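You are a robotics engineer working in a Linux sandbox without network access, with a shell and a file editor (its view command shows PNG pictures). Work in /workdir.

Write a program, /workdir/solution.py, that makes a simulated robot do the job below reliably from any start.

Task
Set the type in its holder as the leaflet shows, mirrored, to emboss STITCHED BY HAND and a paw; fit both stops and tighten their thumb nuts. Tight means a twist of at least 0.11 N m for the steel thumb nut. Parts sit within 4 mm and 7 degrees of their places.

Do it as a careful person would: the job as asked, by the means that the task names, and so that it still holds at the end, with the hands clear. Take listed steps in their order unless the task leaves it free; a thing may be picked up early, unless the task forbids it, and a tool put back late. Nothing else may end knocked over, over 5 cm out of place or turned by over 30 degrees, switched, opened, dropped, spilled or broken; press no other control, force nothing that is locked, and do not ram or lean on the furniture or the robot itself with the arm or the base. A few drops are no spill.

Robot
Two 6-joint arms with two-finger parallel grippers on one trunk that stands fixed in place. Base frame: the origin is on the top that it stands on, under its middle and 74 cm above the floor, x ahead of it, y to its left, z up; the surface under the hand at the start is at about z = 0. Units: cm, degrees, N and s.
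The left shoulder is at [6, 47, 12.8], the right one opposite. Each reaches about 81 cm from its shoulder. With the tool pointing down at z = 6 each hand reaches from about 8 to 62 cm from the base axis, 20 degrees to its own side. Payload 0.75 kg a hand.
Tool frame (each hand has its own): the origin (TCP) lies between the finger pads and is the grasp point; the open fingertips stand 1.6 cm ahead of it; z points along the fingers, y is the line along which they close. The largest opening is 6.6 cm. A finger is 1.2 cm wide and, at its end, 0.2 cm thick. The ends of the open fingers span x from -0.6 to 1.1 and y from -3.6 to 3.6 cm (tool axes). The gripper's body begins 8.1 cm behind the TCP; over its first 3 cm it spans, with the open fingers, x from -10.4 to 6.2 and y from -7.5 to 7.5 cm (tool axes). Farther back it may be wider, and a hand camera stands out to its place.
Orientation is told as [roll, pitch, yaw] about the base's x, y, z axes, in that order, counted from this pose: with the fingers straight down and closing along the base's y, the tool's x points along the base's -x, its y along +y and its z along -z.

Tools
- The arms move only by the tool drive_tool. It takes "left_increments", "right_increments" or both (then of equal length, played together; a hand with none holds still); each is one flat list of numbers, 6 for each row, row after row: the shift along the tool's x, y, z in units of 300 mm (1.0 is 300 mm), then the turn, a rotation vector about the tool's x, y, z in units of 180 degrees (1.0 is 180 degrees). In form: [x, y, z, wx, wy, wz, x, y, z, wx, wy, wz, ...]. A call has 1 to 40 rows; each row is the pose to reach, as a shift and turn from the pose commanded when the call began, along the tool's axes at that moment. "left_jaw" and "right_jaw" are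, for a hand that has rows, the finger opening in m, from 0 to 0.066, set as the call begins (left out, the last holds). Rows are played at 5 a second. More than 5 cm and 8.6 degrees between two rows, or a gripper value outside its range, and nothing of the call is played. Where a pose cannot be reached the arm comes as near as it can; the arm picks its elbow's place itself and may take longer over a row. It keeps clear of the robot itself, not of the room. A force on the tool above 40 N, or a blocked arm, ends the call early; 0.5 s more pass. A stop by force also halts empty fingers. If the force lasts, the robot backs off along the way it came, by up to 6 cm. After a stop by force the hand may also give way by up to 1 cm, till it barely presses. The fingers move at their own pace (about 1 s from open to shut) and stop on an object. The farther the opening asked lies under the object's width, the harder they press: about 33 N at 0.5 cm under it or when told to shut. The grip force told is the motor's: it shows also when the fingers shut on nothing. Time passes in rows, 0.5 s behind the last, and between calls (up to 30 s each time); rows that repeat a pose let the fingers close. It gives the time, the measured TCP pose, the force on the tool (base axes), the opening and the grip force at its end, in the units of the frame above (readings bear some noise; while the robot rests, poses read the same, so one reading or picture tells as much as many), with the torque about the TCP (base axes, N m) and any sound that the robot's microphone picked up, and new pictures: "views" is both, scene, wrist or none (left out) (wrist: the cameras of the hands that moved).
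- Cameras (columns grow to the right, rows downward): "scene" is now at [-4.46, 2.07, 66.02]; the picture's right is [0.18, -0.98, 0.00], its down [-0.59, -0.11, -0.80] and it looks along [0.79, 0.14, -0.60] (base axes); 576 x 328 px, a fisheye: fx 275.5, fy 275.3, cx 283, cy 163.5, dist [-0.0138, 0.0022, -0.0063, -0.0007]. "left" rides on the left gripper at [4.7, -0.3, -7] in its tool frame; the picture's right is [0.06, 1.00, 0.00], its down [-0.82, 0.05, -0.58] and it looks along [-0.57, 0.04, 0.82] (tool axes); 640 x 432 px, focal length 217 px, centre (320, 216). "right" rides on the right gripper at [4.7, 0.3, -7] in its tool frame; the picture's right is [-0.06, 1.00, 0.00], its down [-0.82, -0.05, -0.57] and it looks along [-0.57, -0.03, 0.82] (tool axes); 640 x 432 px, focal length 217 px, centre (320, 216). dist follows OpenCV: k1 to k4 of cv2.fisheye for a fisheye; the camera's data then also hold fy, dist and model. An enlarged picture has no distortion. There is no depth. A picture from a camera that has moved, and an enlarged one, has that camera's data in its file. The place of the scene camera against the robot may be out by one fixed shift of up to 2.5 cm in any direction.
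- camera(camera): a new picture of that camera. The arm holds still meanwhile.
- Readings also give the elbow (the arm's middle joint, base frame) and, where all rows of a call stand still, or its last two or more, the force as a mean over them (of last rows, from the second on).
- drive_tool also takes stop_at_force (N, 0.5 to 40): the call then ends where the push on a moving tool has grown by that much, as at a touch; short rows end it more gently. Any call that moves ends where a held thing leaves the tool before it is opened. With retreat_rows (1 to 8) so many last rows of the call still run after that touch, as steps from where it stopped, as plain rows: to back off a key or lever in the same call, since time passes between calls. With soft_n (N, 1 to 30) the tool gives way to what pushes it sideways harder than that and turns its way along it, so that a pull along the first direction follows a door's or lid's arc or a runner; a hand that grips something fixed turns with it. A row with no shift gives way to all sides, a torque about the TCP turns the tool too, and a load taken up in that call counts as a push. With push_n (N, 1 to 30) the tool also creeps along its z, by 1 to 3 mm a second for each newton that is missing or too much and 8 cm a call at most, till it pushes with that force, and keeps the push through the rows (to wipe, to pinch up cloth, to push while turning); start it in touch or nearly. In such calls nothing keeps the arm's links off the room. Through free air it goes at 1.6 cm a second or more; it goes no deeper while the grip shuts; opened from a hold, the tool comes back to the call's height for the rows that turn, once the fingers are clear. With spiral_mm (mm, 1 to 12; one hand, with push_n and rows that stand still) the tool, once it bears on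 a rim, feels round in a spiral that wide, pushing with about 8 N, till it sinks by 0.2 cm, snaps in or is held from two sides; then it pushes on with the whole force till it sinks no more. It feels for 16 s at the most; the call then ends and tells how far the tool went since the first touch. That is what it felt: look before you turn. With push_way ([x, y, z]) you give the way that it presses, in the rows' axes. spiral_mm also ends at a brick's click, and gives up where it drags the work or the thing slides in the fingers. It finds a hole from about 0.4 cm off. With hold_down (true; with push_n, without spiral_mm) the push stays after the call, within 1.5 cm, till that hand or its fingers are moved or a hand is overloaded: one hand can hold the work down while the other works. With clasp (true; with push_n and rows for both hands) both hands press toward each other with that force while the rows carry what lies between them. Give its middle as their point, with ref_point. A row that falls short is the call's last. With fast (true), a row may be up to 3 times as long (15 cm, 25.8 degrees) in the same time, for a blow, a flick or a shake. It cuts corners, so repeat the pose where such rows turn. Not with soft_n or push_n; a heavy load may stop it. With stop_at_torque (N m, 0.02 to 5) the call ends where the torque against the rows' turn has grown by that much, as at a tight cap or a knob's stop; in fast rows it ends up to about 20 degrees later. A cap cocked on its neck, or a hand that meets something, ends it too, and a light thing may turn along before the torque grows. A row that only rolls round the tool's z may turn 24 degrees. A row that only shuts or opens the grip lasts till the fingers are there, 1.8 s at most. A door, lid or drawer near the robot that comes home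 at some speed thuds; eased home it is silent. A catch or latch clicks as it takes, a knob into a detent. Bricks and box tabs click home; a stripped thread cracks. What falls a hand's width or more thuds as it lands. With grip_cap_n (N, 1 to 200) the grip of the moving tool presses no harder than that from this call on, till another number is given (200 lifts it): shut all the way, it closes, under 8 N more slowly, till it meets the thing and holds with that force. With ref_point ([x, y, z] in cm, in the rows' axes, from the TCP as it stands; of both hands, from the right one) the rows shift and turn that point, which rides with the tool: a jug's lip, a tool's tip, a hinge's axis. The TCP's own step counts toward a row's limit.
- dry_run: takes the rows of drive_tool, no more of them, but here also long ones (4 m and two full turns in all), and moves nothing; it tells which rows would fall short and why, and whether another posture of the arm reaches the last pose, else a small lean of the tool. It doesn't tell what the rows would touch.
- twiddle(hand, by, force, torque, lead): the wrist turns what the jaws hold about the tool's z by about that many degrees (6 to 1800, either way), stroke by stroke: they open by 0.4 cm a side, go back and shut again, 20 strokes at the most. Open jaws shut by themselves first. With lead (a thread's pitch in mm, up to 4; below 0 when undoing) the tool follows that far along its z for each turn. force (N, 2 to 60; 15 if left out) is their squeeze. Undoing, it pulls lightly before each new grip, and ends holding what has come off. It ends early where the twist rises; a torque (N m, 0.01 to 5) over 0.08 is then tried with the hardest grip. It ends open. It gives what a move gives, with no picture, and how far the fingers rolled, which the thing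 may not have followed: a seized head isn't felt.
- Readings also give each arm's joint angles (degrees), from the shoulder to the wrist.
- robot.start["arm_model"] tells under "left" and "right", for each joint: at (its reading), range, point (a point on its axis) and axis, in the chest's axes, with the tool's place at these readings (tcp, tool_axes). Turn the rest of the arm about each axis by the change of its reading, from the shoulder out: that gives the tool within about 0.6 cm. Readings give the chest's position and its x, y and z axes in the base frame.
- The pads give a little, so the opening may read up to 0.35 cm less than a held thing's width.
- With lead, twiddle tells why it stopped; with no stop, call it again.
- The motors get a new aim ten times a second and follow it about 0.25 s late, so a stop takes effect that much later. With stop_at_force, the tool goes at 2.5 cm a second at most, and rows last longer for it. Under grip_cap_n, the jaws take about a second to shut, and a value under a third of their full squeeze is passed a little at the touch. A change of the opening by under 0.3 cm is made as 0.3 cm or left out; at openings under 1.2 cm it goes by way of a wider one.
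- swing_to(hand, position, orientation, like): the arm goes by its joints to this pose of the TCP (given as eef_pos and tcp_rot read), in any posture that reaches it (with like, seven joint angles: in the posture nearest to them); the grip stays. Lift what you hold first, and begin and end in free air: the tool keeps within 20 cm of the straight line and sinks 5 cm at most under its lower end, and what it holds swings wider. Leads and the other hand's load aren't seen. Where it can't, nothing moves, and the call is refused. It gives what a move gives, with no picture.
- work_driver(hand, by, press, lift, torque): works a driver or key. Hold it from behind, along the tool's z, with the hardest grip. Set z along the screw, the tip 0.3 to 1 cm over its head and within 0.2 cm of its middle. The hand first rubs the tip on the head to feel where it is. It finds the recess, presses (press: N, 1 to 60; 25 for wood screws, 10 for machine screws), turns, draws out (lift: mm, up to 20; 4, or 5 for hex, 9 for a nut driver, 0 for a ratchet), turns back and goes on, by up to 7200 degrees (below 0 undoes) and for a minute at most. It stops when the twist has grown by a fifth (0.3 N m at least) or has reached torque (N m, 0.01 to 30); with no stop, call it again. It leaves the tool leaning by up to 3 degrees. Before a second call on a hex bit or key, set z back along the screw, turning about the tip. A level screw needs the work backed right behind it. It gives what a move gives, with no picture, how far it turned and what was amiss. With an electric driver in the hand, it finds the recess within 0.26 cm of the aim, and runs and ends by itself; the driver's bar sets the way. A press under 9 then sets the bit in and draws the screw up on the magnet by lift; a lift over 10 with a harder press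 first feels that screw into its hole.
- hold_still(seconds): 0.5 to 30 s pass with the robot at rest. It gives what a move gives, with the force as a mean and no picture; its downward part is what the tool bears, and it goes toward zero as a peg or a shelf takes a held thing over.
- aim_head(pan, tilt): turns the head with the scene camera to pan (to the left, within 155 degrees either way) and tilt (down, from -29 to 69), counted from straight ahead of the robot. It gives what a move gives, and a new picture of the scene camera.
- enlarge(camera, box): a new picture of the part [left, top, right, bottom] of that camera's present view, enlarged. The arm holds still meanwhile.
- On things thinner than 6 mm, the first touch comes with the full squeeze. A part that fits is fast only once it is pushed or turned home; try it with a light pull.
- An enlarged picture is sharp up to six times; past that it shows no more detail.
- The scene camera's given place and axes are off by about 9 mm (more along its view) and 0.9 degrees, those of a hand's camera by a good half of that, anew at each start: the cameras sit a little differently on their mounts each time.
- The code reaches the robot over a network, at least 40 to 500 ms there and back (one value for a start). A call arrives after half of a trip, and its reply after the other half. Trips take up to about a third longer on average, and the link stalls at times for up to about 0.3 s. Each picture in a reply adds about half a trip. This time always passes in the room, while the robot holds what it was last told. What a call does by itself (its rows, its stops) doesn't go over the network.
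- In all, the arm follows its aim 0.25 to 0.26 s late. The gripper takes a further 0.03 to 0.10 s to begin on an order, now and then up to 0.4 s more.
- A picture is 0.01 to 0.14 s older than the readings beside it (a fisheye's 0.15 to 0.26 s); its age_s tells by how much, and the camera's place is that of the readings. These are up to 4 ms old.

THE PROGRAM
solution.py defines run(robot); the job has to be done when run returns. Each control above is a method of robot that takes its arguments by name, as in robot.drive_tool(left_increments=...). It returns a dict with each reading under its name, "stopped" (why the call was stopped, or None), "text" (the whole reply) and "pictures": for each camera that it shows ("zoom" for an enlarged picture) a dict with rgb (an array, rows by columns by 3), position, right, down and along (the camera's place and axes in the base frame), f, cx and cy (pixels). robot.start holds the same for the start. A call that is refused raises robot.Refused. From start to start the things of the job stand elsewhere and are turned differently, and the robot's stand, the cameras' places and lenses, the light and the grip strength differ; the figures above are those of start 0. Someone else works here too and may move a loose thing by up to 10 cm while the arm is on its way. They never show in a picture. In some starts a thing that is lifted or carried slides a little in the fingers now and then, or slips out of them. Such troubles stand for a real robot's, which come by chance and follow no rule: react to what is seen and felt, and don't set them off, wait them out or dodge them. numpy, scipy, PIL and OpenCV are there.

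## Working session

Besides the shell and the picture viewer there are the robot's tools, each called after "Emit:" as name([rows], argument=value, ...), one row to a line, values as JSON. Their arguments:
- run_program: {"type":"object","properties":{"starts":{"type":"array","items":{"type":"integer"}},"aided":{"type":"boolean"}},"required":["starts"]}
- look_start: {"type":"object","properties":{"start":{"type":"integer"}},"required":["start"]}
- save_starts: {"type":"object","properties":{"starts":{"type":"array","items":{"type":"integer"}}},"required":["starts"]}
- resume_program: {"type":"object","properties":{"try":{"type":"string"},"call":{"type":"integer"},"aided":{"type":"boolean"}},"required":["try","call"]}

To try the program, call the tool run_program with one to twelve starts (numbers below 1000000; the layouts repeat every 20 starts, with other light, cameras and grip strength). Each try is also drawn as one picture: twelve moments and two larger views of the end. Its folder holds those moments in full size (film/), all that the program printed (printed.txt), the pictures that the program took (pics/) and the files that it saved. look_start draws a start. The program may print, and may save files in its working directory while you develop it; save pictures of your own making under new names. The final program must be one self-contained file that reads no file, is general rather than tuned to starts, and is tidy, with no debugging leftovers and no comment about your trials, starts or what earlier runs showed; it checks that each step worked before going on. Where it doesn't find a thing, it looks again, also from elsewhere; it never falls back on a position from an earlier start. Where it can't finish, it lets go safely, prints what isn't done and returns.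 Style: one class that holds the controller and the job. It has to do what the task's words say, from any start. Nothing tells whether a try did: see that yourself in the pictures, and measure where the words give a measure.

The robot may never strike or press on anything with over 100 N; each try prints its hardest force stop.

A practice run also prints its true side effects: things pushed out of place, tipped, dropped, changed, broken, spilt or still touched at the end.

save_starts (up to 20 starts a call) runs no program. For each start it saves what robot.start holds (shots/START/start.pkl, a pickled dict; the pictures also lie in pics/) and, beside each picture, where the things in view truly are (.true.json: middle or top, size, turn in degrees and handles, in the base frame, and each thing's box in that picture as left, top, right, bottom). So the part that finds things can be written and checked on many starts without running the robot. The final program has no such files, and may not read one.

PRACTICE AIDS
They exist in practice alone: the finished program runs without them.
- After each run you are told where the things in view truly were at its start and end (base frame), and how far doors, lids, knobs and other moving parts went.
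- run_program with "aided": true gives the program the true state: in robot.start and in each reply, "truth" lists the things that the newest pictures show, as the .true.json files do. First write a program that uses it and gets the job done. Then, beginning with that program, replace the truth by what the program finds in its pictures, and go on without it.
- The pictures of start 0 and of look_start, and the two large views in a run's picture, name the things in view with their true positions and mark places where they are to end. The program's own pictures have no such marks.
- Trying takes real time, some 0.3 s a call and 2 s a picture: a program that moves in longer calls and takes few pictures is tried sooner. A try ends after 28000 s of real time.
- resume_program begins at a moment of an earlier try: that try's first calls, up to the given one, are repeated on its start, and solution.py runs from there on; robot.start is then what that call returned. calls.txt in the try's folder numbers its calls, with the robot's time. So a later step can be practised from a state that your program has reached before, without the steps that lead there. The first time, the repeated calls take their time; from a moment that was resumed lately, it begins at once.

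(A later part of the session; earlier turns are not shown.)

```bash
cd /workdir && cat src/g_handle.py
```

```text
    # ------------------------------------------------------------ going and looking

    def park(self, arm):
        goal = shift(26, 38 * arm.side, 22) @ DOWN
        if distance(self.tool(arm)[:, 3], goal[:, 3]) > 3 or self.tool(arm)[2, 3] < 18:
            self.travel(arm, goal)

    def travel(self, arm, goal, jaw=None):
        """Go to a pose at a safe height, turning clear of the leaflet, the trunk and the other arm."""
        if arm is not self.busy:
            self.park(self.busy)
            self.busy = arm
        high = [self.above(arm, self.tool(arm)), self.above(arm, goal)]
        inner = [shift(np.clip(end[0, 3], 19, 41) - end[0, 3]) @ end for end in high]
        if np.linalg.norm(untwist(inverse(high[0]) @ high[1])[3:]) < .3:
            inner = []
        path = [self.tool(arm)]
        for step in [high[0], *inner, high[1]]:
            new = all(abs(step - end).max() > .2 for end in (path[-1], goal))
            if new and (step is high[0] or self.posture(arm, step) is not None):
                path.append(step)
        self.move(arm, *path[1:], goal, jaw=jaw)

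    def visit(self, point, height):
        """Bring the nearer arm's camera over a point, each time from a slightly different side."""
        arm = self.nearer_arm(point)
        self.travel(arm, self.overlook(arm, point, height, self.random.uniform(-20, 20), 2), 6.6)
        return arm

    def look_round(self, point):
        """Search the surroundings of a point for parts that have fallen or been moved."""
        point = np.r_[point[:2], 1]
        arm = self.visit(point, 27)
        self.leads += self.scan(arm, self.close_up(arm, point, 32), point, 16)

    def inspect(self, point, known=None):
        """Look at a point and its neighbours from near by; return the part that lies there, or None."""
        arm = self.visit(point, 15)
        self.forget(known)
        part = self.examine(arm, point)
        if part is None and known is not None:
            found = self.refit(arm, known, known.pose)
            known.pose = found.pose
            part = known if found.cover > .6 else None
        if part is not None:
            self.note(part)
        self.scan(arm, self.close_up(arm, point, 22), point, 7)
        if part is not None and part.kind == 'space':
            find_foot(self.close_up(arm, centre(part), 4), part, self.covers(arm, centre(part)))
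        elif part is not None and part.kind in PLAIN:
            if known is not None and known.kind in GLYPHS:
                turns = [part.pose @ spun(part.kind, 'x', angle) for angle in range(0, 360, 90)]
                part.pose = max(turns, key=lambda where: where[:3, 2] @ known.pose[:3, 2])
            self.find_face(arm, part)
        return part

    def refit(self, arm, part, guess):
        """Measure anew the pose of a loose part that is known to within some mm."""
        return fit(self.close_up(arm, centre(part), 6), PARTS[part.kind], guess,
                   spread(.3, .2, 1 if part.rests else 4, 4, guess), self.covers(arm, centre(part)), .6, 60)

    def find_face(self, arm, part):
        """Look at a lying piece of type from its sides until its letter shows."""
        turns = [part.pose @ spun(part.kind, 'x', angle) for angle in (0, 180, 90, 270)]
        turns = [where for where in turns if lean(where) > 35]
        unseen = []
        for where in sorted(turns, key=lambda where: lean(where) > 125):
            yaw = np.degrees(np.arctan2(-where[1, 2], -where[0, 2]))
            hands = [shift(*centre(part)[:2], CRUISE) @ turn('z', yaw + aside) @ shift(-8) @ DOWN
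                     for aside in (0, 20, -20)]
            hands = [hand for hand in hands if self.reaches(arm, hand) and self.clearance(hand, 6.6) > 1]
            if lean(where) > 125 or not hands:
                unseen.append(where)
                continue
            self.travel(arm, hands[0])
            letter = read_side(self.close_up(arm, centre(part), 6), where, self.covers(arm, centre(part)))
            if letter is not None:
                part.kind, part.pose, part.score = letter.kind, letter.pose, letter.score
                return
        part.pose = unseen[0] if unseen else part.pose

    def see_load(self, arm):
        """Measure how the load sits in the fingers."""
        hand, load = self.tool(arm), arm.load
        shape, guess = PARTS[load.kind], hand @ inverse(load.grip)
        if not self.holds(arm):
            raise RuntimeError('the %s has slipped out of the fingers' % load.kind)
        view = self.close_up(arm, carry(guess, shape.middle), shape.size.max() + 2)
        lever = np.kron(np.eye(2), load.grip[:3, :3])
        lever[:3, 3:] = np.cross(carry(load.grip, (.25, 0, TIP)), load.grip[:3, :3].T).T
        covers = self.in_hand(arm)[:1] + around(self.pieces() + [(HOLDER, self.holder)], guess[:, 3], 4)
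        for doubt in (1, 3):
            prior = lever @ np.diag([.2 * doubt, .05, .2 * doubt, .02, .06 * doubt, .01]) ** 2 @ lever.T
            found = fit(view, shape, guess, prior, covers, .35 * doubt, 40 * doubt)
            if found.cover > .5:
                load.grip = inverse(found.pose) @ hand
                return
        raise RuntimeError('the %s is not to be seen in the fingers' % load.kind)

    def see_holder(self, arm):
        """Measure where the holder is for this arm in its present posture."""
        covers = self.in_hand(arm) + around(self.pieces(), self.holder[:, 3], 12)
        found = fit(self.picture(arm), self.lettered(), level(self.holder), spread(.25, .25, .8, 1),
                    covers, .5, 60)
        if found.cover < .4:
            raise RuntimeError('the holder is not where it was')
        self.holder = found.pose

    def see_fitted(self, arm, place):
        """Measure how a part sits in the holder: its offset from its place, or None if it is not seen."""
        self.see_holder(arm)
        shape, guess, prior = PARTS[place.kind], place.pose, spread(.2, .1, 1.5, 2)
        if place.kind == 'nut':
            guess, prior = shift(z=(place.found - guess)[2, 3]) @ guess, spread(.04, .3, 1, 1)
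        point = carry(self.holder @ guess, shape.middle)
        found = fit(self.close_up(arm, point, shape.size.max() + 3), shape, self.holder @ guess, prior,
                    self.covers(arm, point), .5, 60)
        if found.cover < .45:
            return None
        place.found = inverse(self.holder) @ found.pose
        return inverse(place.pose) @ place.found

    # ------------------------------------------------------------ handling

    @staticmethod
    def holds(arm):
        return arm.load is not None and arm.gap > girth(arm.load.kind, arm.load.grip) - .55

    def fetch(self, part, plan):
        """Take a part, aiming anew from just above it, and see how it sits in the fingers."""
        arm = plan.arm
        self.travel(arm, shift(z=3.2) @ plan.pose @ plan.grip, max(plan.opening, 4.2))
        found = self.refit(arm, part, plan.pose)
        self.forget(part)
        if found.cover < .45:
            raise RuntimeError('the %s is not where it was' % part.kind)
        hand = (level(found.pose, found.pose[2, 3]) if lean(plan.pose) < 4 else found.pose) @ plan.grip
        self.failed_grips.append(hand)
        self.move(arm, shift(z=2.4) @ hand, jaw=plan.opening)
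        self.move(arm, hand, pace=1.2)
        if np.linalg.norm((self.tool(arm) - hand)[:3, 3]) > .15:
            self.move(arm, hand, touching=(self.tool(arm) - hand)[2, 3] > .5)
        if (self.tool(arm) - hand)[2, 3] > .5:
            raise RuntimeError('the fingers do not get down round the %s' % part.kind)
        self.set_jaw(arm, 0)
        if not -.55 < arm.gap - girth(part.kind, plan.grip) < .3:
            raise RuntimeError('the fingers did not close on the %s' % part.kind)
        self.failed_grips.pop()
        arm.load = Record(kind=part.kind, grip=plan.grip, origin=hand)
        self.move(arm, self.above(arm, hand), pace=2.5)
        self.see_load(arm)

    def let_go(self, arm):
        """Open the fingers a little and rise; return the pose in which the load was left."""
        hand = self.tool(arm)
        load, arm.load = arm.load, None
        self.set_jaw(arm, arm.gap + .9)
        self.move(arm, self.above(arm, hand), pace=2)
        return hand @ inverse(load.grip)

    def set_aside(self, arm, goal):
        """Set the load down on the bench."""
        kind = arm.load.kind
        self.travel(arm, shift(z=2.5) @ goal @ arm.load.grip)
        self.see_load(arm)
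        self.move(arm, shift(z=.8) @ goal @ arm.load.grip, pace=1.5)
        self.move(arm, goal @ arm.load.grip, pace=.5, touching=True)
        self.note(Record(kind=kind, pose=self.let_go(arm), rests=True, score=1.))

    def put_back(self, arm):
        """Return the load to where it was taken."""
        origin = arm.load.origin
        self.travel(arm, shift(z=1.2) @ origin)
        self.move(arm, shift(z=.1) @ origin, pace=.5, touching=True)
        self.let_go(arm)

    def over(self, arm, place, *offset):
        """The pose of the hand that holds the load at this offset from its place."""
        return self.holder @ place.pose @ shift(*offset) @ arm.load.grip

    def gauge(self, arm, place):
        """Measure the load and the holder; return how far the load is from its place."""
        self.see_load(arm)
        self.see_holder(arm)
        return (inverse(self.holder @ place.pose) @ self.tool(arm) @ inverse(arm.load.grip))[:3, 3]

    def insert(self, arm, place, aside, rim, stages):
        """Line the load up over a rim and lower it in, anew for as long as it catches.

        Each stage is a height to aim for and a height that the load has to get below.
        """
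        def sinks(aim, limit):
            self.move(arm, self.over(arm, place, x, y, aim), pace=.35, touching=True)
            return self.gauge(arm, place)[2] < limit

        play = .25 if place.kind in WIDTHS else .06
        for attempt in range(6):
            x, y = self.random.normal((aside, 0), .02 * attempt)
            self.travel(arm, self.over(arm, place, x, y, rim + 2.8))
            for step, height in enumerate((1.8, .5, .5, .5, .5)):
                miss = self.gauge(arm, place) - (x, y, 0)
                if step > 1 and abs(miss[0]) < play and abs(miss[1]) < .06:
                    break
                self.move(arm, self.over(arm, place, x, y, rim + height), pace=1.2)
            if all(sinks(*stage) for stage in stages):
                return
        raise RuntimeError('the %s does not go into its place' % place.kind)

    def set_type(self, arm, place):
        """Lower a piece of type into its channel and slide it up to its neighbour."""
        self.insert(arm, place, -.45, RAIL_TOP - BED, [(.03, .38)])
        for beyond in (.08, .2, .35, .5):
            self.move(arm, self.over(arm, place, beyond, 0, .03), pace=.2, touching=True)
            if self.gauge(arm, place)[0] > -.12:
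                break
        self.leave(arm, place)

    def set_stop(self, arm, place):
        """Thread a stop on its stud."""
        self.insert(arm, place, -.02, STUD_TOP - BED, [(1.35, 1.65), (.03, .4)])
        self.leave(arm, place)

    def leave(self, arm, place):
        """Let go of a part in its place and check that it stays there."""
        self.let_go(arm)
        place.found = place.pose
        if not self.seated(arm, place, .25):
            self.reopen(place)
            raise RuntimeError('the %s does not sit in its place' % place.kind)
        place.found, place.done = place.pose, True

    def seated(self, arm, place, gap):
        """Whether a part is seen in its place, with no more than this gap to its neighbour."""
        offset = self.see_fitted(arm, place)
        return (offset is not None and offset[0, 3] > -gap and abs(offset[:3, 3]).max() < .4
                and lean(offset) < 6 and (place.kind == 'nut' or abs(heading(offset)) < 6))

    def reopen(self, place):
        """Count a part in the holder as loose again, and those that follow it in its row."""
        for other in self.places:
            x, y = (other.pose - place.pose)[:2, 3]
            if other.found is not None and x <= 0 and y == 0:
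                self.parts.append(Record(kind=other.kind, pose=self.holder @ other.found, rests=True, score=1.))
                other.found, other.done = None, False

    def set_nut(self, arm, place):
        """Put a nut on its stud and give it a first turn."""
        grips = [twin @ arm.load.grip for twin in twins('nut')]
        postures = [self.posture(arm, self.holder @ place.pose @ grip, .8) for grip in grips]
        arm.load.grip = grips[np.argmin([np.inf if q is None else arm.sense * q[5] for q in postures])]
        self.insert(arm, place, 0, STUD_TOP - BED - STOP_TOP, [(.5, .85)])
        self.roll(arm, 2 * ROLL)
        place.found = inverse(self.holder) @ self.let_go(arm)

    def tighten(self, place):
        """Turn a started nut down stroke by stroke, until it sits and has taken a twist well over TIGHT."""
        point = carry(self.holder, place.pose[:3, 3])
        arm = self.nearer_arm(point)
        if arm is not self.busy or distance(self.tool(arm)[:, 3], point) > 1:
            self.travel(arm, raised(shift(*point) @ DOWN), 3.2)
        self.roll(arm, -2 * ROLL)
        friction, slips = np.mean([self.roll(arm, 3) for _ in range(8)]), 0
        for _ in range(16):
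            height = self.grip_nut(arm, place)
            taken = self.stroke(arm, friction)
            if taken > .6 * TIGHT and height > .42:
                self.roll(arm, -2 * ROLL)
            elif taken > .6 * TIGHT:
                place.twist, slips = max(place.twist, taken), slips + 1
            place.done = place.twist > 1.35 * TIGHT or slips > (2 if place.twist > TIGHT else 4)
            self.set_jaw(arm, 3.2)
            if place.done:
                return self.move(arm, self.above(arm, self.tool(arm)), pace=2)
        raise RuntimeError('the nut does not get tight')

    def grip_nut(self, arm, place):
        """Wind the wrist back and take the nut on the wrist's axis; return its height over its seat."""
        self.roll(arm, -2 * ROLL)
        offset = self.see_fitted(arm, place)
        if offset is None:
            raise RuntimeError('the nut is not to be seen on its stud')
        height = max(offset[2, 3], 0)
        hand = (shift(*carry(self.holder @ place.pose, (0, 0, height + .3 + TIP)))
                @ level(pose(self.tool(arm)[:3, :3]) @ DOWN) @ DOWN @ shift(-.2 if place.twist else -.05))
        self.move(arm, shift(z=1.5) @ hand, hand, pace=1.2, jaw=3.2)
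        if distance(self.tool(arm)[:, 3], hand[:, 3]) > .08:
            self.move(arm, hand)
        self.slacken(arm, .9)
        self.set_jaw(arm, 0)
        if not 1.5 < arm.gap < 2.3:
            raise RuntimeError('the fingers did not close on the nut')
        return height

    def stroke(self, arm, friction):
        """Turn the nut in steps, in small ones where it resists; return the most twist that it took."""
        gap, twists, most = arm.gap, [0., 0.], 0.
        while (arm.sense * arm.aim[5] < ROLL - 1 and len(twists) < 32 and arm.gap > gap - .07
               and most < 1.7 * TIGHT and np.count_nonzero(np.array(twists) > .6 * TIGHT) < 8):
            twists.append(self.roll(arm, 3 if max(twists[-3:]) > .6 * TIGHT else 22) - friction)
            most = max(most, np.mean(twists[-3:]))
        return most

    def workable(self, holder, spare):
        """Whether the arms reach all open places with this much to spare, and have room to turn the nuts."""
        wrists = [carry(raised(holder @ place.pose @ setting_grips(place.kind)[0]), (0, 0, -WRIST))
                  for place in self.places if not place.done]
        sweep = np.vstack([carry(holder, ring(STUD, y, 13, 11.5)) for y, _ in ROWS])
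        return depth(*self.furniture[0], sweep) > 0 and all(
            np.linalg.norm(wrist - self.nearer_arm(wrist).points[1]) < STRETCH - spare for wrist in wrists)

    def draw_holder(self):
        """Draw the holder a little nearer by its middle rail."""
        self.draws += 1
        others = self.furniture + [(PARTS[part.kind], part.pose) for part in self.parts]
        steps = sorted(product(np.arange(-6, 6.1, .5), np.arange(-6, 6.1, .5), (0, 8, -8)),
                       key=lambda step: np.hypot(*step[:2]) + abs(step[2]) / 8)
        goals = (shift(x, y) @ level(self.holder) @ turn('z', yaw) for x, y, yaw in steps)
        goal = next((goal for goal in goals if self.workable(goal, 1.5) and all(
            separation(HOLDER, goal, *other) > .4 for other in around(others, goal[:, 3], 11))), None)
        grips = [shift(x, 0, BED + .25 + TIP) @ turn('z', yaw) @ DOWN
                 for x in (0, 2, -2, 4, 6, -3.8) for yaw in (0, 180)]
        for grip, arm in product(grips, self.arms) if goal is not None else ():
            if (self.reaches(arm, self.holder @ grip) and self.reaches(arm, goal @ grip)
                    and self.clearance(self.holder @ grip, 3.4) > .1):
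                self.travel(arm, raised(self.holder @ grip), 3.6)
                self.see_holder(arm)
                self.move(arm, self.holder @ grip, pace=1.2)
                self.set_jaw(arm, 0)
                self.move(arm, goal @ grip, pace=.4, touching=True)
                self.holder = level(self.tool(arm) @ inverse(grip))
                self.slacken(arm)
                self.set_jaw(arm, 3.4)
                self.move(arm, self.above(arm, self.tool(arm)), pace=2)
                self.spot_holder(arm)
                return
```

```bash
cd /workdir && cat src/e_survey.py src/f_plan.py src/b4_hold.py
```

```text
    # ------------------------------------------------------------ what stands where

    def pieces(self, but=None):
        """The model and the pose of each part, loose or in its place."""
        return ([(PARTS[part.kind], part.pose) for part in self.parts if part is not but]
                + [(PARTS[place.kind], self.holder @ place.found) for place in self.places
                   if place.found is not None and place is not but])

    def lettered(self):
        """The holder's model with the outlines of the letters that are set in it."""
        return model(HOLDER.bodies, [(carry(place.pose, line), 1) for place in self.places
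                                     if place.done and place.kind in GLYPHS for line in glyph(place.kind)])

    def fixtures(self):
        return [(TRUNK, np.eye(4)), (HOLDER, self.holder)] + self.furniture

    def in_hand(self, arm):
        """What hides things from a hand's camera: the fingers and their load."""
        hand = self.tool(arm)
        held = [(PARTS[arm.load.kind], hand @ inverse(arm.load.grip))] if arm.load else []
        return [(finger_model(arm.gap), hand)] + held

    def covers(self, arm, point):
        """What may hide some of a part that lies at a point."""
        others = [(shape, where) for shape, where in self.pieces() if distance(carry(where, shape.middle), point) > .8]
        return self.in_hand(arm) + around(others + self.fixtures()[1:], point, 4)

    def ground(self, point):
        """The height of the top under a point: that of a board or the holder's bed, or of the mat."""
        return BOARD_TOP * any((shape is BOARD or shape is HOLDER) and depth(shape, where, [(*point[:2], .4)]) < .1
                               for shape, where in self.fixtures())

    def map_furniture(self, views):
        """Find the leaflet's stand and the two boards in the survey's pictures."""
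        evidence = chart(views, 0, lambda red, blue: 1. * (blue > -.1) - (red < -.09))
        evidence[:, :int((45 - BENCH[0] + BENCH_HALF[0]) * CHART_SCALE)] = -1
        self.furniture = [(LEAFLET, best_rectangle(evidence, (3, 42), np.arange(-10, 10, .5)) @ shift(-1.5))]
        evidence = chart(views, BOARD_TOP, lambda red, blue: 1. * (red > 0) * (blue < -.12) - (red < -.08) * (blue < 0))
        for side in (1, -1):
            half = evidence * (side * (np.arange(len(evidence)) - len(evidence) / 2) > 0)[:, None]
            board = best_rectangle(half, (27, 25), range(-20, 21))
            for view in views:
                if side * view.camera[1, 3] > 0 and view.camera[0, 3] > board[0, 3]:
                    board = level(fit(view, BOARD, board, spread(.3, .01, .01, .5), reach=.5).pose)
            self.furniture.append((BOARD, board))

    def examine(self, arm, point):
        """Recognise what lies at a point, if the camera has the whole of it in sight."""
        view = self.close_up(arm, point, 7)
        covers = [(shape, where) for shape, where in self.covers(arm, point) if shape is not BOARD]
        part = recognise(view, point, list({self.ground(near) for near in ring(*point, .7, 6)}), covers)
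        if part is None or part.score < .6:
            return None
        corners = carry(part.pose, PARTS[part.kind].corners)
        pixels = outline(view, corners)
        into = inverse(covers[0][1])
        if (pixels < 0).any() or (pixels > view.rgb.shape[1::-1]).any() or hidden(
                carry(into, corners), carry(into, view.camera[:3, 3]), covers[0][0].hulls).mean() > .1:
            return None
        return part

    def scan(self, arm, view, near=(30, 0), reach=80):
        """Note the parts in a picture that are not known yet; return the points where something else lies."""
        mask, scale, leads = metal(view), view.f / view.camera[2, 3], []
        doubtful = [part.pose for part in self.parts if part.score < .8]
        strike_out(mask, view, [(shape, where) for shape, where in self.fixtures()[1:] + self.pieces()
                                if shape is not BOARD and not any(where is other for other in doubtful)]
                   + self.in_hand(arm), .4 * scale)
        mask = cv2.morphologyEx(mask, cv2.MORPH_OPEN, np.ones((int(.2 * scale) + 1,) * 2))
        for _ in range(30):
            density = cv2.GaussianBlur(mask.astype(np.float32), (0, 0), .5 * scale)
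            _, most, _, pixel = cv2.minMaxLoc(density)
            if most < .25:
                break
            cv2.circle(mask, pixel, int(scale), 0, -1)
            point = on_plane(view, pixel, 1.4)[0]
            if not (2 < point[0] < 60 and abs(point[1]) < 58 and distance(point, near) < reach):
                continue
            part = self.examine(arm, point) if depth(TRUNK, np.eye(4), [point]) > 0 else False
            if part:
                blank(mask, view, carry(part.pose, PARTS[part.kind].corners), .4 * scale)
                rivals = [other for other in self.parts if distance(centre(other), centre(part)) < 1.2]
                self.note(max(rivals + [part], key=lambda one: one.score))
            elif part is None and all(distance(point, other) > 2 for other in leads):
                leads.append(point)
        return leads

    def note(self, part):
        """Keep a part in mind, instead of whatever was thought to lie there."""
        self.parts = [other for other in self.parts if distance(centre(other), centre(part)) >= 1.2] + [part]

    def forget(self, part):
        self.parts = [other for other in self.parts if other is not part]

    # ------------------------------------------------------------ planning

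    def clearance(self, hand, gap, but=None):
        """How far the gripper stays from the bench and from what stands on it."""
        gripper = gripper_model(round(gap, 1))
        near = around(self.fixtures() + self.pieces(but), hand[:, 3], 20)
        return min(carry(hand, gripper.corners)[:, 2].min(),
                   *(separation(gripper, hand, shape, where) for shape, where in near))

    def reaches(self, arm, hand):
        """Whether an arm can come down to a pose from the height at which it travels."""
        return all(self.posture(arm, where, 1) is not None for where in (raised(hand), hand))

    def pick_up(self, arm, part, where, grip):
        """How an arm would take a part with this grip, and the room that it has; None if it cannot reach."""
        hand, width = where @ grip, girth(part.kind, grip)
        tried = any((abs(untwist(inverse(hand) @ other)) < np.repeat([.6, .15], 3)).all()
                    for other in self.failed_grips)
        if tried or hand[2, 2] > -.6 or not self.reaches(arm, hand):
            return None
        for play in (.6, .4, .25):
            room = min(self.clearance(hand, width + 2 * play, part), .6 * play)
            if room > .5 * play:
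                break
        return Record(arm=arm, pose=where, grip=grip, opening=width + 2 * play, room=room, goal=None)

    def plan_setting(self, part, place):
        """The best way to take a part straight to its place, or None."""
        if place is None or part.kind != place.kind or lean(part.pose) > 35:
            return None
        options = []
        for arm in self.arms:
            for rank, grip in enumerate(setting_grips(part.kind)):
                goal = self.holder @ place.pose @ grip
                if not self.reaches(arm, goal) or self.clearance(goal, girth(part.kind, grip) + .4, part) < .1:
                    continue
                for plan in (self.pick_up(arm, part, part.pose @ twin, grip) for twin in twins(part.kind)):
                    if plan and plan.room > .14:
                        roll = abs(self.posture(arm, goal)[5] - self.posture(arm, plan.pose @ grip)[5])
                        away = distance(goal[:, 3], arm.points[1]) + distance(plan.pose[:, 3], arm.points[1])
                        merit = plan.room - roll / 4000 - away / 500 - .05 * rank
                        options.append((merit + self.random.normal(0, .015), plan))
                if part.kind == 'nut':
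                    break
        return max(options, key=lambda option: option[0])[1] if options else None

    def free_spots(self, part):
        """Points on the mat and the boards with room round them, the roomiest first."""
        taken = np.vstack([centre(other) for other in self.parts if other is not part]
                          + [carry(self.holder, box(np.linspace(-9, 9, 7), (-4, 0, 4), (0,)))])
        spots = []
        for x, y in product(range(14, 42, 2), range(-34, 35, 2)):
            heights = {self.ground(point) for point in ring(x, y, 0, 3.5, 6)}
            room = np.linalg.norm(taken[:, :2] - (x, y), axis=1).min()
            if len(heights) == 1 and room > 4.5 and all(distance((x, y), arm.points[1]) > 25 for arm in self.arms):
                spots.append((min(room, 11) - distance((x, y), centre(part)) / 30, (x, y, heights.pop())))
        return [point for _, point in sorted(spots, reverse=True)]

    def put_down(self, arm, part, grip, rest, spots, useful=lambda where: True):
        """A pose at one of the spots in which an arm can set down a part so held, or None."""
        hand, gap = rest @ grip, girth(part.kind, grip) + 1.2
        if hand[2, 2] > -.6 or abs(hand[2, 1]) > .3 or carry(hand, gripper_model(2.).corners)[:, 2].min() < .1:
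            return None
        for spot in [spot for spot in spots if distance(spot, arm.points[1]) < 55][:12:3]:
            goals = [shift(*spot) @ turn('z', yaw) @ rest for yaw in range(0, 360, 30)]
            for goal in sorted(goals, key=lambda goal: (goal @ grip)[0, 0]):
                if self.reaches(arm, goal @ grip) and self.clearance(goal @ grip, gap, part) > .1 and useful(goal):
                    return goal
        return None

    def plan_shift(self, part, spots, rests, least, useful=lambda where: True):
        """A way to set a part down elsewhere in one of these resting poses, with this much room, or None."""
        arms = sorted(self.arms, key=lambda arm: distance(arm.points[1], centre(part)))
        failures = 0
        for grip, arm in product(other_grips(part), arms):
            fitting = [rest for rest in rests if (rest @ grip)[2, 2] < -.6]
            plan = fitting and self.pick_up(arm, part, part.pose, grip)
            for rest in fitting if plan and plan.room >= least and failures < 12 else ():
                plan.goal = self.put_down(arm, part, grip, rest, spots, useful)
                if plan.goal is not None:
                    return plan
                failures += 1
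        return None

    def plan(self, part, place):
        """The next step for a part: to its place, or upright, or to where one of these can be done."""
        def promising(where):
            actual, part.pose = part.pose, where
            step = self.plan_shift(part, spots, better, max(least, .12)) or self.plan_setting(part, place)
            part.pose = actual
            return step is not None

        spots, now = self.free_spots(part), disorder(part.kind, part.pose)
        shared = [spot for spot in spots if all(distance(spot, arm.points[1]) < 55 for arm in self.arms)]
        better = [rest for rest in resting_poses(part.kind) if disorder(part.kind, rest) < now]
        alike = [rest for rest in resting_poses(part.kind) if disorder(part.kind, rest) == now]
        plan = (self.plan_setting(part, place) or self.plan_shift(part, spots, better, .3)
                or self.plan_shift(part, spots, better, .18))
        for least in (.3, .2, .1, 0, -.1, -.2):
            plan = (plan or self.plan_shift(part, spots if better else shared, alike, least, promising)
                    or self.plan_shift(part, spots, better + alike, least))
        if not plan:
            self.failed_grips.clear()
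            raise RuntimeError('the fingers cannot get at the %s' % part.kind)
        return plan


# ---------------------------------------------------------------- ways to hold a part

def layout():
    """The places in the holder, in the order in which the leaflet fills them."""
    places = []
    for y, row in ROWS:
        ends = WALL - np.cumsum([WIDTHS[kind] for kind in row])
        places += [(kind, shift(end + WIDTHS[kind] / 2, y, BED)) for kind, end in zip(row, ends)]
    places += [(kind, shift(STUD, y, z)) for kind, z in (('stop', BED), ('nut', BED + STOP_TOP)) for y, _ in ROWS]
    return [Record(kind=kind, pose=where, found=None, done=False, twist=0.) for kind, where in places]


def twins(kind):
    """The turns that leave an upright part as it was."""
    step = 30 if kind == 'nut' else 180 if kind in ('I', 'N', 'space') else 360
    return [turn('z', yaw) for yaw in range(0, 360, step)]


def setting_grips(kind):
    """Poses of the hand on a part that leave the fingers room at the part's place."""
    if kind == 'nut':
        return [twin @ shift(z=.35 + TIP) @ DOWN for twin in twins(kind)]
    if kind == 'stop':
        return [shift(1.2, 0, .35 + TIP) @ turn('z', yaw) @ shift(.25) @ DOWN for yaw in (0, 180)]
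    edges = ((180, 1.1), (0, .8))[:1 if kind == 'space' else 2]
    return [shift(WIDTHS[kind] / 2 - edge, 0, 1.15 + TIP) @ turn('z', yaw) @ DOWN for yaw, edge in edges]


def other_grips(part):
    """Poses of the hand on a part that close across its sides, the most upright hand first."""
    shape, down, grips = PARTS[part.kind], -part.pose[2, :3], []
    axes = [turn('z', yaw)[:3, 0] for yaw in range(0, 360, 30 if part.kind == 'nut' else 90)]
    axes.sort(key=lambda axis: np.ptp(shape.corners @ axis) > 3)
    sinkings = [sunk for sunk in (.25, 0, -.25, -.5) if np.ptp(shape.corners @ down) / 2 + sunk > .15]
    for tilt, sunk in product((0, 15, -15, 30, -30, 43, -43, 47, -47), sinkings):
        for axis in axes + [np.array([0, 0, 1]), np.array([0, 0, -1])]:
            if abs(axis @ down) < .6:
                across = np.cross(axis, down) / np.linalg.norm(np.cross(axis, down))
                grips.append(pose(np.c_[across, axis, np.cross(across, axis)], shape.middle)
                             @ turn('y', tilt) @ shift(-.25, 0, sunk - TIP))
    return grips


def girth(kind, grip):
    """The width of a part between the fingers."""
    return np.ptp(PARTS[kind].corners @ grip[:3, 1])


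def disorder(kind, where):
    """How many quarter turns a part is from standing upright."""
    quarters = round(lean(where) / 90)
    return quarters % 2 if kind in ('stop', 'nut') else quarters


def resting_poses(kind):
    """The ways in which a part can rest on a top at its origin, the upright ones first."""
    poses = []
    for axis, angle in (('x', 0), ('x', 90), ('x', -90), ('y', 90), ('y', -90), ('x', 180)):
        corners = carry(turn(axis, angle), PARTS[kind].corners)
        poses.append(shift(*-corners.mean(0)[:2], -corners[:, 2].min()) @ turn(axis, angle))
    return sorted(poses, key=lambda where: disorder(kind, where))
```

```bash
cd /workdir && cat src/b3_know.py src/b_models.py src/b2_see.py
```

```text
# ---------------------------------------------------------------- telling the parts apart

def stencil(kind, yaw):
    """A piece of type from above, a pixel a mm: its bright letter, and the face round it."""
    x = WIDTHS[kind] / 2 - .05
    layers = []
    for lines in (glyph(kind), [[(x, .95, 0), (-x, .95, 0), (-x, -.95, 0), (x, -.95, 0)]]):
        fine = np.zeros((108, 108), np.float32)
        lines = [np.round(carry(turn('z', yaw), line)[:, :2] * 640 + 856).astype(np.int32) for line in lines]
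        cv2.fillPoly(fine, lines, 1, shift=4)
        layers.append(cv2.resize(fine, (27, 27), interpolation=cv2.INTER_AREA))
    ink, face = cv2.GaussianBlur(layers[0], (0, 0), .7).ravel(), (layers[1] > .6).ravel()
    ink = face * (ink - ink[face].mean())
    return ink / np.linalg.norm(ink), face / face.sum()


STENCIL_KEYS = [(kind, yaw) for kind in GLYPHS for yaw in range(0, 360, 6)]
STENCILS = np.float32([stencil(*key) for key in STENCIL_KEYS]).transpose(1, 2, 0)


def letter_guesses(view, plane):
    """The likeliest letters whose face lies near a pose: likeness, kind and pose."""
    flat = cv2.GaussianBlur(rectify(view, plane, (2.55, 2.55), 10)[..., 0].astype(np.float32), (0, 0), .6)
    patches = np.lib.stride_tricks.sliding_window_view(flat, (27, 27)).reshape(-1, 27 * 27)
    ink, face = STENCILS
    variance = patches ** 2 @ face - (patches @ face) ** 2
    likeness = patches @ ink / np.sqrt((np.maximum(variance, 0) + 25) * (face > 0).sum(0))
    best = likeness.max(0).reshape(len(GLYPHS), -1)
    guesses = []
    for k in np.argsort(-best.max(1))[:3]:
        key = k * best.shape[1] + best[k].argmax()
        kind, yaw = STENCIL_KEYS[key]
        row, column = divmod(likeness[:, key].argmax(), 25)
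        place = shift((column - 12) / 10, (row - 12) / 10, -FACE)
        guesses.append((best[k].max(), kind, plane @ place @ turn('z', yaw)))
    return guesses


def attitudes(kind):
    """Ways in which a part may lie, as rotations; in groups, the first leaning, the others resting."""
    abouts = {'stop': range(0, 360, 45), 'nut': [0]}.get(kind, (0, 45, 90))
    angles = range(15, 91, 15) if kind in ('stop', 'nut') else range(60 if kind in PLAIN else 15, 181, 15)
    tips = [(about, angle) for about in abouts for angle in angles if angle < 180 or about == 0]
    tips += [(0, 0)] * (kind not in PLAIN)
    resting = [[(about, angle)] for about, angle in tips if about % 90 == 0 and angle % 90 == 0]
    leaning = [tip for tip in tips if [tip] not in resting]
    return [np.array([(turn('z', yaw) @ turn('x', angle) @ turn('z', about))[:3, :3]
                      for about, angle in group for yaw in range(0, 360, 8)]) for group in [leaning] + resting]


ATTITUDES = {kind: attitudes(kind) for kind in PARTS if kind not in GLYPHS}


def blob(mask, pixel, size):
    """The patch of a mask that lies nearest to a pixel, rid of lines thinner than `size`."""
    disc = cv2.getStructuringElement(cv2.MORPH_ELLIPSE, (int(size) | 1,) * 2)
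    mask = cv2.morphologyEx(mask.astype(np.uint8), cv2.MORPH_OPEN, disc)
    lines = cv2.findContours(mask, cv2.RETR_EXTERNAL, cv2.CHAIN_APPROX_NONE)[0]
    lines = [line for line in lines if cv2.contourArea(line) > 4 * size ** 2]
    nearness = [cv2.pointPolygonTest(line, tuple(map(float, pixel)), True) for line in lines]
    return lines[np.argmax(nearness)][:, 0] + .5 if lines and max(nearness) > -3 * size else None


def outline_guesses(view, line, kind, ground):
    """Poses in which a part would have this outline: misfit, kind, pose and whether it rests."""
    shape, eye = PARTS[kind], view.camera[:3, 3]
    middle = on_plane(view, line.mean(0), ground + .9)[0] - eye
    rays = on_plane(view, line, ground) - eye
    rim = rays * (middle @ middle / (rays @ middle))[:, None] - middle
    across = np.array(ring(0, 0, 0, 1))[:, :2] @ np.linalg.svd(middle[None])[2][1:]
    guesses = []
    for group, turns in enumerate(ATTITUDES[kind]):
        corners = (shape.corners - shape.middle) @ turns.transpose(0, 2, 1)
        miss = (rim @ across.T).max(0) - (corners @ across.T).max(1)
        slide = miss @ across * 2 / len(across)
        misfit = np.sqrt(((miss - slide @ across.T) ** 2).mean(1))
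        for _ in range(30 if kind == 'nut' else 4 if group else 6):
            k = misfit.argmin()
            if np.isfinite(misfit[k]):
                way = middle + slide[k]
                place = eye + way * (ground - corners[k, :, 2].min() - eye[2]) / way[2]
                guesses.append((misfit[k], kind, pose(turns[k], place - turns[k] @ shape.middle), group > 0))
            alike = abs(turns[:, :, 2] @ turns[k, :, 2]) if kind == 'nut' else (turns * turns[k]).sum((1, 2)) / 3
            misfit[alike > .93] = np.inf
    return guesses


def overlap(view, line, corners):
    """How well a thing's outline and a patch's agree, from 0 to 1."""
    a, b = cv2.convexHull(line.astype(np.float32)), outline(view, corners)
    both = cv2.intersectConvexConvex(a, b)[0]
    return both / (cv2.contourArea(a) + cv2.contourArea(b) - both)


def letter_options(view, point, covers):
    """The letters that may stand at a point, upright or leaning, with their scores."""
    for likeness, kind, guess in letter_guesses(view, shift(*point) @ shift(z=FACE / 2)):
        for yaw in () if likeness < .6 else (0, 180) if kind in 'SH' else (0,):
            start = guess @ turn('z', yaw)
            tipped = [start @ shift(z=FACE) @ turn(axis, angle) @ shift(z=-FACE)
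                      for axis in 'xy' for angle in (-20, 20)]
            for rests, starts in ((True, [start]), (False, tipped)):
                found = search(view, PARTS[kind], starts, spread(.3, .5, 1 if rests else 12, 5), covers, .3)
                yield Record(kind=kind, pose=found.pose, rests=rests,
                             score=found.cover + .12 * rests + likeness - .8)


def plain_options(view, point, grounds, covers):
    """The parts that show no letter and may lie at a point, by the colour there, with their scores."""
    pixel = project(view, carry(inverse(view.camera), point))
    size = .35 * view.f / np.linalg.norm(point - view.camera[:3, 3])
    red, blue = hues(cv2.GaussianBlur(view.rgb, (0, 0), 1.2), view.cast)
    brass = blue < np.where(red < .03, -.35, -.49)
    steel = (abs(red) < .1) & (blue > -.2) & (view.rgb[..., 1] > .55 * np.median(view.rgb[..., 1]))
    if blob(blue > .15, pixel, size) is not None:
        kinds, mask, weight = ['stop'], metal(view), 1
    elif blob(blue < -.7, pixel, size) is not None:
        kinds, mask, weight = ['space', *PLAIN], brass, 2.5
    elif blob(steel, pixel, size) is not None:
        kinds, mask, weight = ['nut'], metal(view), .5
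    else:
        return
    mask = mask.astype(np.uint8)
    strike_out(mask, view, covers, size / 4)
    line = blob(mask, pixel, size)
    if line is None:
        return
    guesses = [guess for kind, ground in product(kinds, grounds)
               for guess in outline_guesses(view, line, kind, ground) if guess[3] or ground == min(grounds)]
    for _, kind, guess, rests in sorted(guesses, key=lambda guess: guess[0] - .05 * guess[3])[:40]:
        found = fit(view, PARTS[kind], guess, spread(.3, .15, 1 if rests else 12, 6, guess), covers, .4)
        corners = carry(found.pose, PARTS[kind].corners)
        afloat = abs(corners[:, 2].min() - carry(guess, PARTS[kind].corners)[:, 2].min())
        score = found.cover + weight * (overlap(view, line, corners) - .9) - .6 * max(afloat - .25, 0)
        yield Record(kind=kind, pose=found.pose, rests=rests, score=score + .12 * rests + .25 * (kind == 'nut'))


def recognise(view, point, grounds, covers):
    """The part that a close-up shows at a point, with its pose and a score; None if there is none."""
    point = on_plane(view, project(view, carry(inverse(view.camera), point)), np.mean(grounds) + 1)[0]
    known = [carry(where, shape.middle) for shape, where in covers]
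    options = [option for option in letter_options(view, point, covers)
               if all(distance(centre(option), other) > .6 for other in known)]
    if max([option.score for option in options], default=0) < .8:
        options += plain_options(view, point, grounds, covers)
    return max(options, key=lambda option: option.score, default=None)


def read_side(view, guess, covers):
    """The letter on a lying piece of type that is taken to be in this pose; None if it shows none."""
    options = []
    for likeness, kind, start in letter_guesses(view, guess @ shift(z=FACE)):
        if likeness > .5:
            found = fit(view, PARTS[kind], start, spread(.3, .3, 4, 6, start), covers, .4)
            options.append(Record(kind=kind, pose=found.pose, rests=True, score=found.cover + likeness - .6))
    return max((option for option in options if option.score > .7), key=lambda option: option.score, default=None)


def spun(kind, axis, angle):
    """A turn of a part about its middle."""
    middle = shift(*PARTS[kind].middle)
    return middle @ turn(axis, angle) @ inverse(middle)


def centre(part):
    return carry(part.pose, PARTS[part.kind].middle)


def find_foot(view, part, covers):
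    """Turn the space's pose so that its bevelled foot is where the picture shows it."""
    turns = [part.pose @ spun(part.kind, 'x', angle) for angle in range(0, 360, 90)]
    fits = [fit(view, PARTS[part.kind], where, spread(.15, .2, 2, 2, where), covers, .25) for where in turns]
    part.pose = max(fits, key=lambda found: found.cover).pose


# ---------------------------------------------------------------- the things of the job

ROWS = ((2.2, ('S', 'T', 'I', 'T', 'C', 'H', 'E', 'D')),
        (-2.2, ('B', 'Y', 'space', 'H', 'A', 'N', 'D', 'paw')))
WIDTHS = dict(S=1.5, T=1.5, I=1.0, C=1.6, H=1.6, E=1.4, D=1.6, B=1.4, Y=1.5, A=1.6, N=1.6,
              paw=1.6, space=.8)
# The mirrored letters as they stand on the type, in tenths of a mm; a bar parts two outlines.
LETTERS = dict(
    S='-33,-72 -53,-57 -61,-38 -61,-24 -56,-10 -37,7 6,18 17,23 24,30 25,41 17,50 -1,53 -21,48 '
      '-30,34 -57,39 -54,51 -43,65 -28,73 -3,76 30,71 47,58 53,47 54,25 41,4 26,-5 -21,-18 '
      '-29,-25 -31,-34 -27,-45 -12,-51 9,-51 19,-48 28,-40 33,-30 60,-35 58,-47 45,-63 27,-73 0,-76',
    T='-14,-75 -14,51 -60,51 -60,75 60,75 60,51 14,51 14,-75',
    I='-16,-75 -16,75 16,75 16,-75',
    C='-23,-73 -49,-58 -64,-33 -40,-23 -31,-39 -18,-48 -3,-51 18,-45 29,-33 36,-12 36,11 31,31 '
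      '20,45 -3,52 -22,47 -38,28 -63,35 -52,56 -36,69 -16,75 10,75 36,66 52,51 60,37 65,15 '
      '65,-14 57,-41 37,-64 13,-74',
    H='-65,-75 -65,75 -33,75 -33,15 33,15 33,75 65,75 65,-75 33,-75 33,-11 -33,-11 -33,-75',
    E='-55,-75 -55,-51 27,-51 27,-12 -45,-12 -45,12 27,12 27,50 -51,50 -51,75 55,75 55,-75',
    D='-36,-63 -56,-40 -64,-16 -64,19 -52,47 -34,64 -15,72 2,75 65,75 65,-75 -5,-75 | '
      '-5,-49 10,-51 34,-51 34,50 5,50 -10,46 -25,34 -34,5 -31,-21 -21,-39',
    B='-37,-68 -50,-55 -56,-36 -54,-18 -42,-2 -28,4 -39,12 -46,22 -48,46 -34,68 -15,75 55,75 '
      '55,-75 -13,-75 | -19,23 -4,15 29,15 29,52 -3,52 -19,45 -22,33 | '
      '-25,-44 -7,-51 29,-51 29,-8 -2,-8 -20,-12 -29,-27',
    Y='-14,-75 -14,-14 -60,75 -31,75 0,13 31,75 60,75 14,-14 14,-75',
    A='-65,-75 -17,75 17,75 65,-75 37,-75 24,-37 -24,-37 -37,-75 | 18,-12 0,49 -18,-12',
    N='-65,-75 -65,75 -37,75 -37,-38 28,75 65,75 65,-75 37,-75 37,38 -28,-75')
PAW = ((0, -.3, .39), (-.2, .5, .17), (.2, .5, .17), (-.51, .15, .16), (.51, .15, .16))
GLYPHS, PLAIN = [*LETTERS, 'paw'], (1.0, 1.4, 1.5, 1.6)
SHOULDER, FACE, SPACE_TOP, STOP_TOP, NUT_TOP = 2.15, 2.3, 1.9, .95, 1.12
BED, RAIL_TOP, WALL, STUD, STUD_TOP = .8, 1.6, 8.14, -7.19, 2.7
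BOARD_TOP = .8
TIP = 1.6


def slug(width, height):
    """The body of a piece of type, with its bevelled foot."""
    x = width / 2
    return box((-x, x), (-1, 1), (.15, height)) + box((.1 - x, x - .1), (-.9, .9), (0,))


def glyph(kind):
    if kind == 'paw':
        return [np.array(ring(x, y, FACE, radius, 12)) for x, y, radius in PAW]
    return [np.array([[*map(int, point.split(',')), 100 * FACE] for point in line.split()]) / 100
            for line in LETTERS[kind].split('|')]


def part_models():
    shapes = {kind: model([slug(WIDTHS[kind], SHOULDER)], [(line, 1) for line in glyph(kind)])
              for kind in GLYPHS}
    shapes.update({width: model([slug(width, SHOULDER)]) for width in PLAIN})
    shapes['space'] = model([slug(WIDTHS['space'], SPACE_TOP)])
    side = [(-.99, .52), (-.93, .74), (-.77, .9), (-.55, .96), (3.31, .96), (3.38, .89)]
    shapes['stop'] = model([[(x, k * y, z) for x, y in side for k in (-1, 1) for z in (0, STOP_TOP)]],
                           [(ring(0, 0, z, .345, 16), up) for z, up in ((0, -1), (STOP_TOP, 1))])
    profile = ((0, .94), (.07, 1.01), (NUT_TOP - .07, 1.01), (NUT_TOP, .94))
    shapes['nut'] = model([[point for z, radius in profile for point in ring(0, 0, z, radius)]],
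                          [(ring(0, 0, z, .435), up) for z, up in ((0, -1), (NUT_TOP, 1))])
    return shapes


def holder_model():
    length, width = 9.33, 4.58
    bodies = [box((-length, length), (-width, width), (0, BED)),
              box((WALL, length), (-width, width), (BED, RAIL_TOP))]
    for a, b in ((-width, -3.24), (-1.16, 1.16), (3.24, width)):
        bodies.append(box((-4.5, WALL), (a, b), (BED, RAIL_TOP - .2))
                      + box((-4.5, WALL), (a + .11, b - .11), (RAIL_TOP,)))
    for y, _ in ROWS:
        bodies.append(ring(STUD, y, BED, .3, 16) + ring(STUD, y, STUD_TOP - .09, .3, 16)
                      + ring(STUD, y, STUD_TOP, .21, 16))
    return model(bodies)


def finger_section(gap, rise, side):
    """The corners of a finger's cross-section, `rise` above its tip, in the tool's frame."""
    return box((-.25 - .363 * rise, .75 + .187 * rise),
               (side * (gap / 2 + .1 * rise), side * (gap / 2 + .157 + .468 * rise)), (TIP - rise,))


def finger_model(gap):
    """Both fingers; only the edges near their tips are straight enough to be fitted."""
    shape = model([finger_section(gap, 0, side) + finger_section(gap, 7, side) for side in (-1, 1)])
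    tips = shape.start[:, 2] + shape.run[:, 2] / 2 > TIP - 3
    shape.start, shape.run, shape.faces = shape.start[tips], shape.run[tips], shape.faces[tips]
    shape.sharp = np.zeros(tips.sum(), bool)
    return shape


@lru_cache
def gripper_model(gap):
    """The fingers, and with a margin round them their rail, the camera and its counterpart."""
    return model([finger_section(gap, 0, side) + finger_section(gap, 7, side) for side in (-1, 1)]
                 + [box((-3.5, 3.5), (-8.2, 8.2), (-7.4, -20)), box((0, 6.5), (-3, 3), (-6.6, -12)),
                    box((-10.8, 0), (-3.2, 3.2), (-9.6, -14))])


PARTS = part_models()
HOLDER = holder_model()
BOARD = model([box((-13.5, 13.5), (-12.5, 12.5), (0, BOARD_TOP))])
LEAFLET = model([box((0, 18), (-21.3, 21.3), (0,)) + box((17,), (-21.3, 21.3), (33,))])
TRUNK = model([ring(0, 0, 0, 6, 12) + ring(0, 0, 60, 6, 12)]
              + [ring(6, y, 0, 11, 8) + box((-8, 14), (y - 9, y + 9), (0, 20)) for y in (-47, 47)])
MAT_HUES = (-.19, -.17)
BENCH, BENCH_HALF, CHART_SCALE = np.array([35., 0.]), np.array([25., 56.]), 5


# ---------------------------------------------------------------- colours

def hues(rgb, cast=0.):
    """Red and blue against green, as logarithms, less the camera's colour cast."""
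    tone = np.log(cv2.GaussianBlur(rgb, (0, 0), .8) + np.float32(5))
    return np.moveaxis(tone[..., ::2] - tone[..., 1:2] - np.float32(cast), 2, 0)


def colour_cast(rgb):
    """What a camera adds to the hues, judged by the green mat."""
    red, blue = hues(rgb)[:, rgb.max(2) > 60]
    mat = (red < np.percentile(red, 10) + .1) & (blue < .1)
    return np.median([red[mat], blue[mat]], axis=1) - MAT_HUES


def chart(views, height, judge):
    """A map of the bench at a height: the mean over the pictures of a verdict on the hues."""
    total = count = 0
    for view in views:
        flat = rectify(view, shift(*BENCH, height), BENCH_HALF, CHART_SCALE)
        seen = cv2.erode((flat.max(2) > 60).astype(np.uint8), np.ones((3, 3)))
        total, count = total + seen * judge(*hues(flat, view.cast)), count + seen
    return (total / np.maximum(count, 1)).astype(np.float32)


def best_rectangle(evidence, size, yaws):
    """The level pose of the rectangle that gathers the most evidence on a chart."""
    reach = int(np.hypot(*size) / 2 * CHART_SCALE) + 1
    y, x = np.mgrid[-reach:reach + 1, -reach:reach + 1] / CHART_SCALE
    options = []
    for yaw in yaws:
        c, s = np.cos(np.radians(yaw)), np.sin(np.radians(yaw))
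        inside = np.minimum(size[0] / 2 - abs(c * x + s * y), size[1] / 2 - abs(c * y - s * x))
        kernel = np.clip(inside * CHART_SCALE + .5, 0, 1)
        _, score, _, at = cv2.minMaxLoc(cv2.filter2D(evidence, -1, kernel, borderType=0))
        options.append((score, yaw, at))
    _, yaw, at = max(options)
    return shift(*(np.add(at, .5) / CHART_SCALE + BENCH - BENCH_HALF)) @ turn('z', yaw)


def outline(view, corners):
    """The convex outline that these points have in a picture."""
    local = carry(inverse(view.camera), corners)
    local[:, 2] = np.maximum(local[:, 2], 1)
    return cv2.convexHull(project(view, local).astype(np.float32))[:, 0]


def blank(mask, view, corners, margin):
    """Clear a mask where a convex thing shows, and `margin` pixels round it."""
    line = [np.round(outline(view, corners) - .5).astype(np.int32)]
    cv2.fillPoly(mask, line, 0)
    cv2.polylines(mask, line, True, 0, 2 * int(margin) + 1)


def metal(view):
    """Which pixels are neither mat nor wood."""
    red, blue = hues(view.rgb, view.cast)
    light = cv2.GaussianBlur(view.rgb, (0, 0), .8)
    mat = (red < -.1) & (blue > -.45) & (blue < .03)
    wood = (red > .06) & (blue > -.55) & (blue < -.15)
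    wood &= light[..., 0] > .45 * np.percentile(light[..., 0], 90)
    glare = (light[..., 0] > 247) & (light[..., 2] < 250) & (blue > -.55)
    return (~(mat | wood | glare)).astype(np.uint8)


def strike_out(mask, view, things, margin):
    """Clear a mask where known things show, but for what is brass or blue on the grey holder."""
    blue = hues(view.rgb, view.cast)[1]
    for shape, where in things:
        spared = mask & ((blue < -.6) | (blue > .12)) if shape is HOLDER else 0
        for body in shape.bodies:
            blank(mask, view, carry(where, body), margin)
        mask |= spared
```

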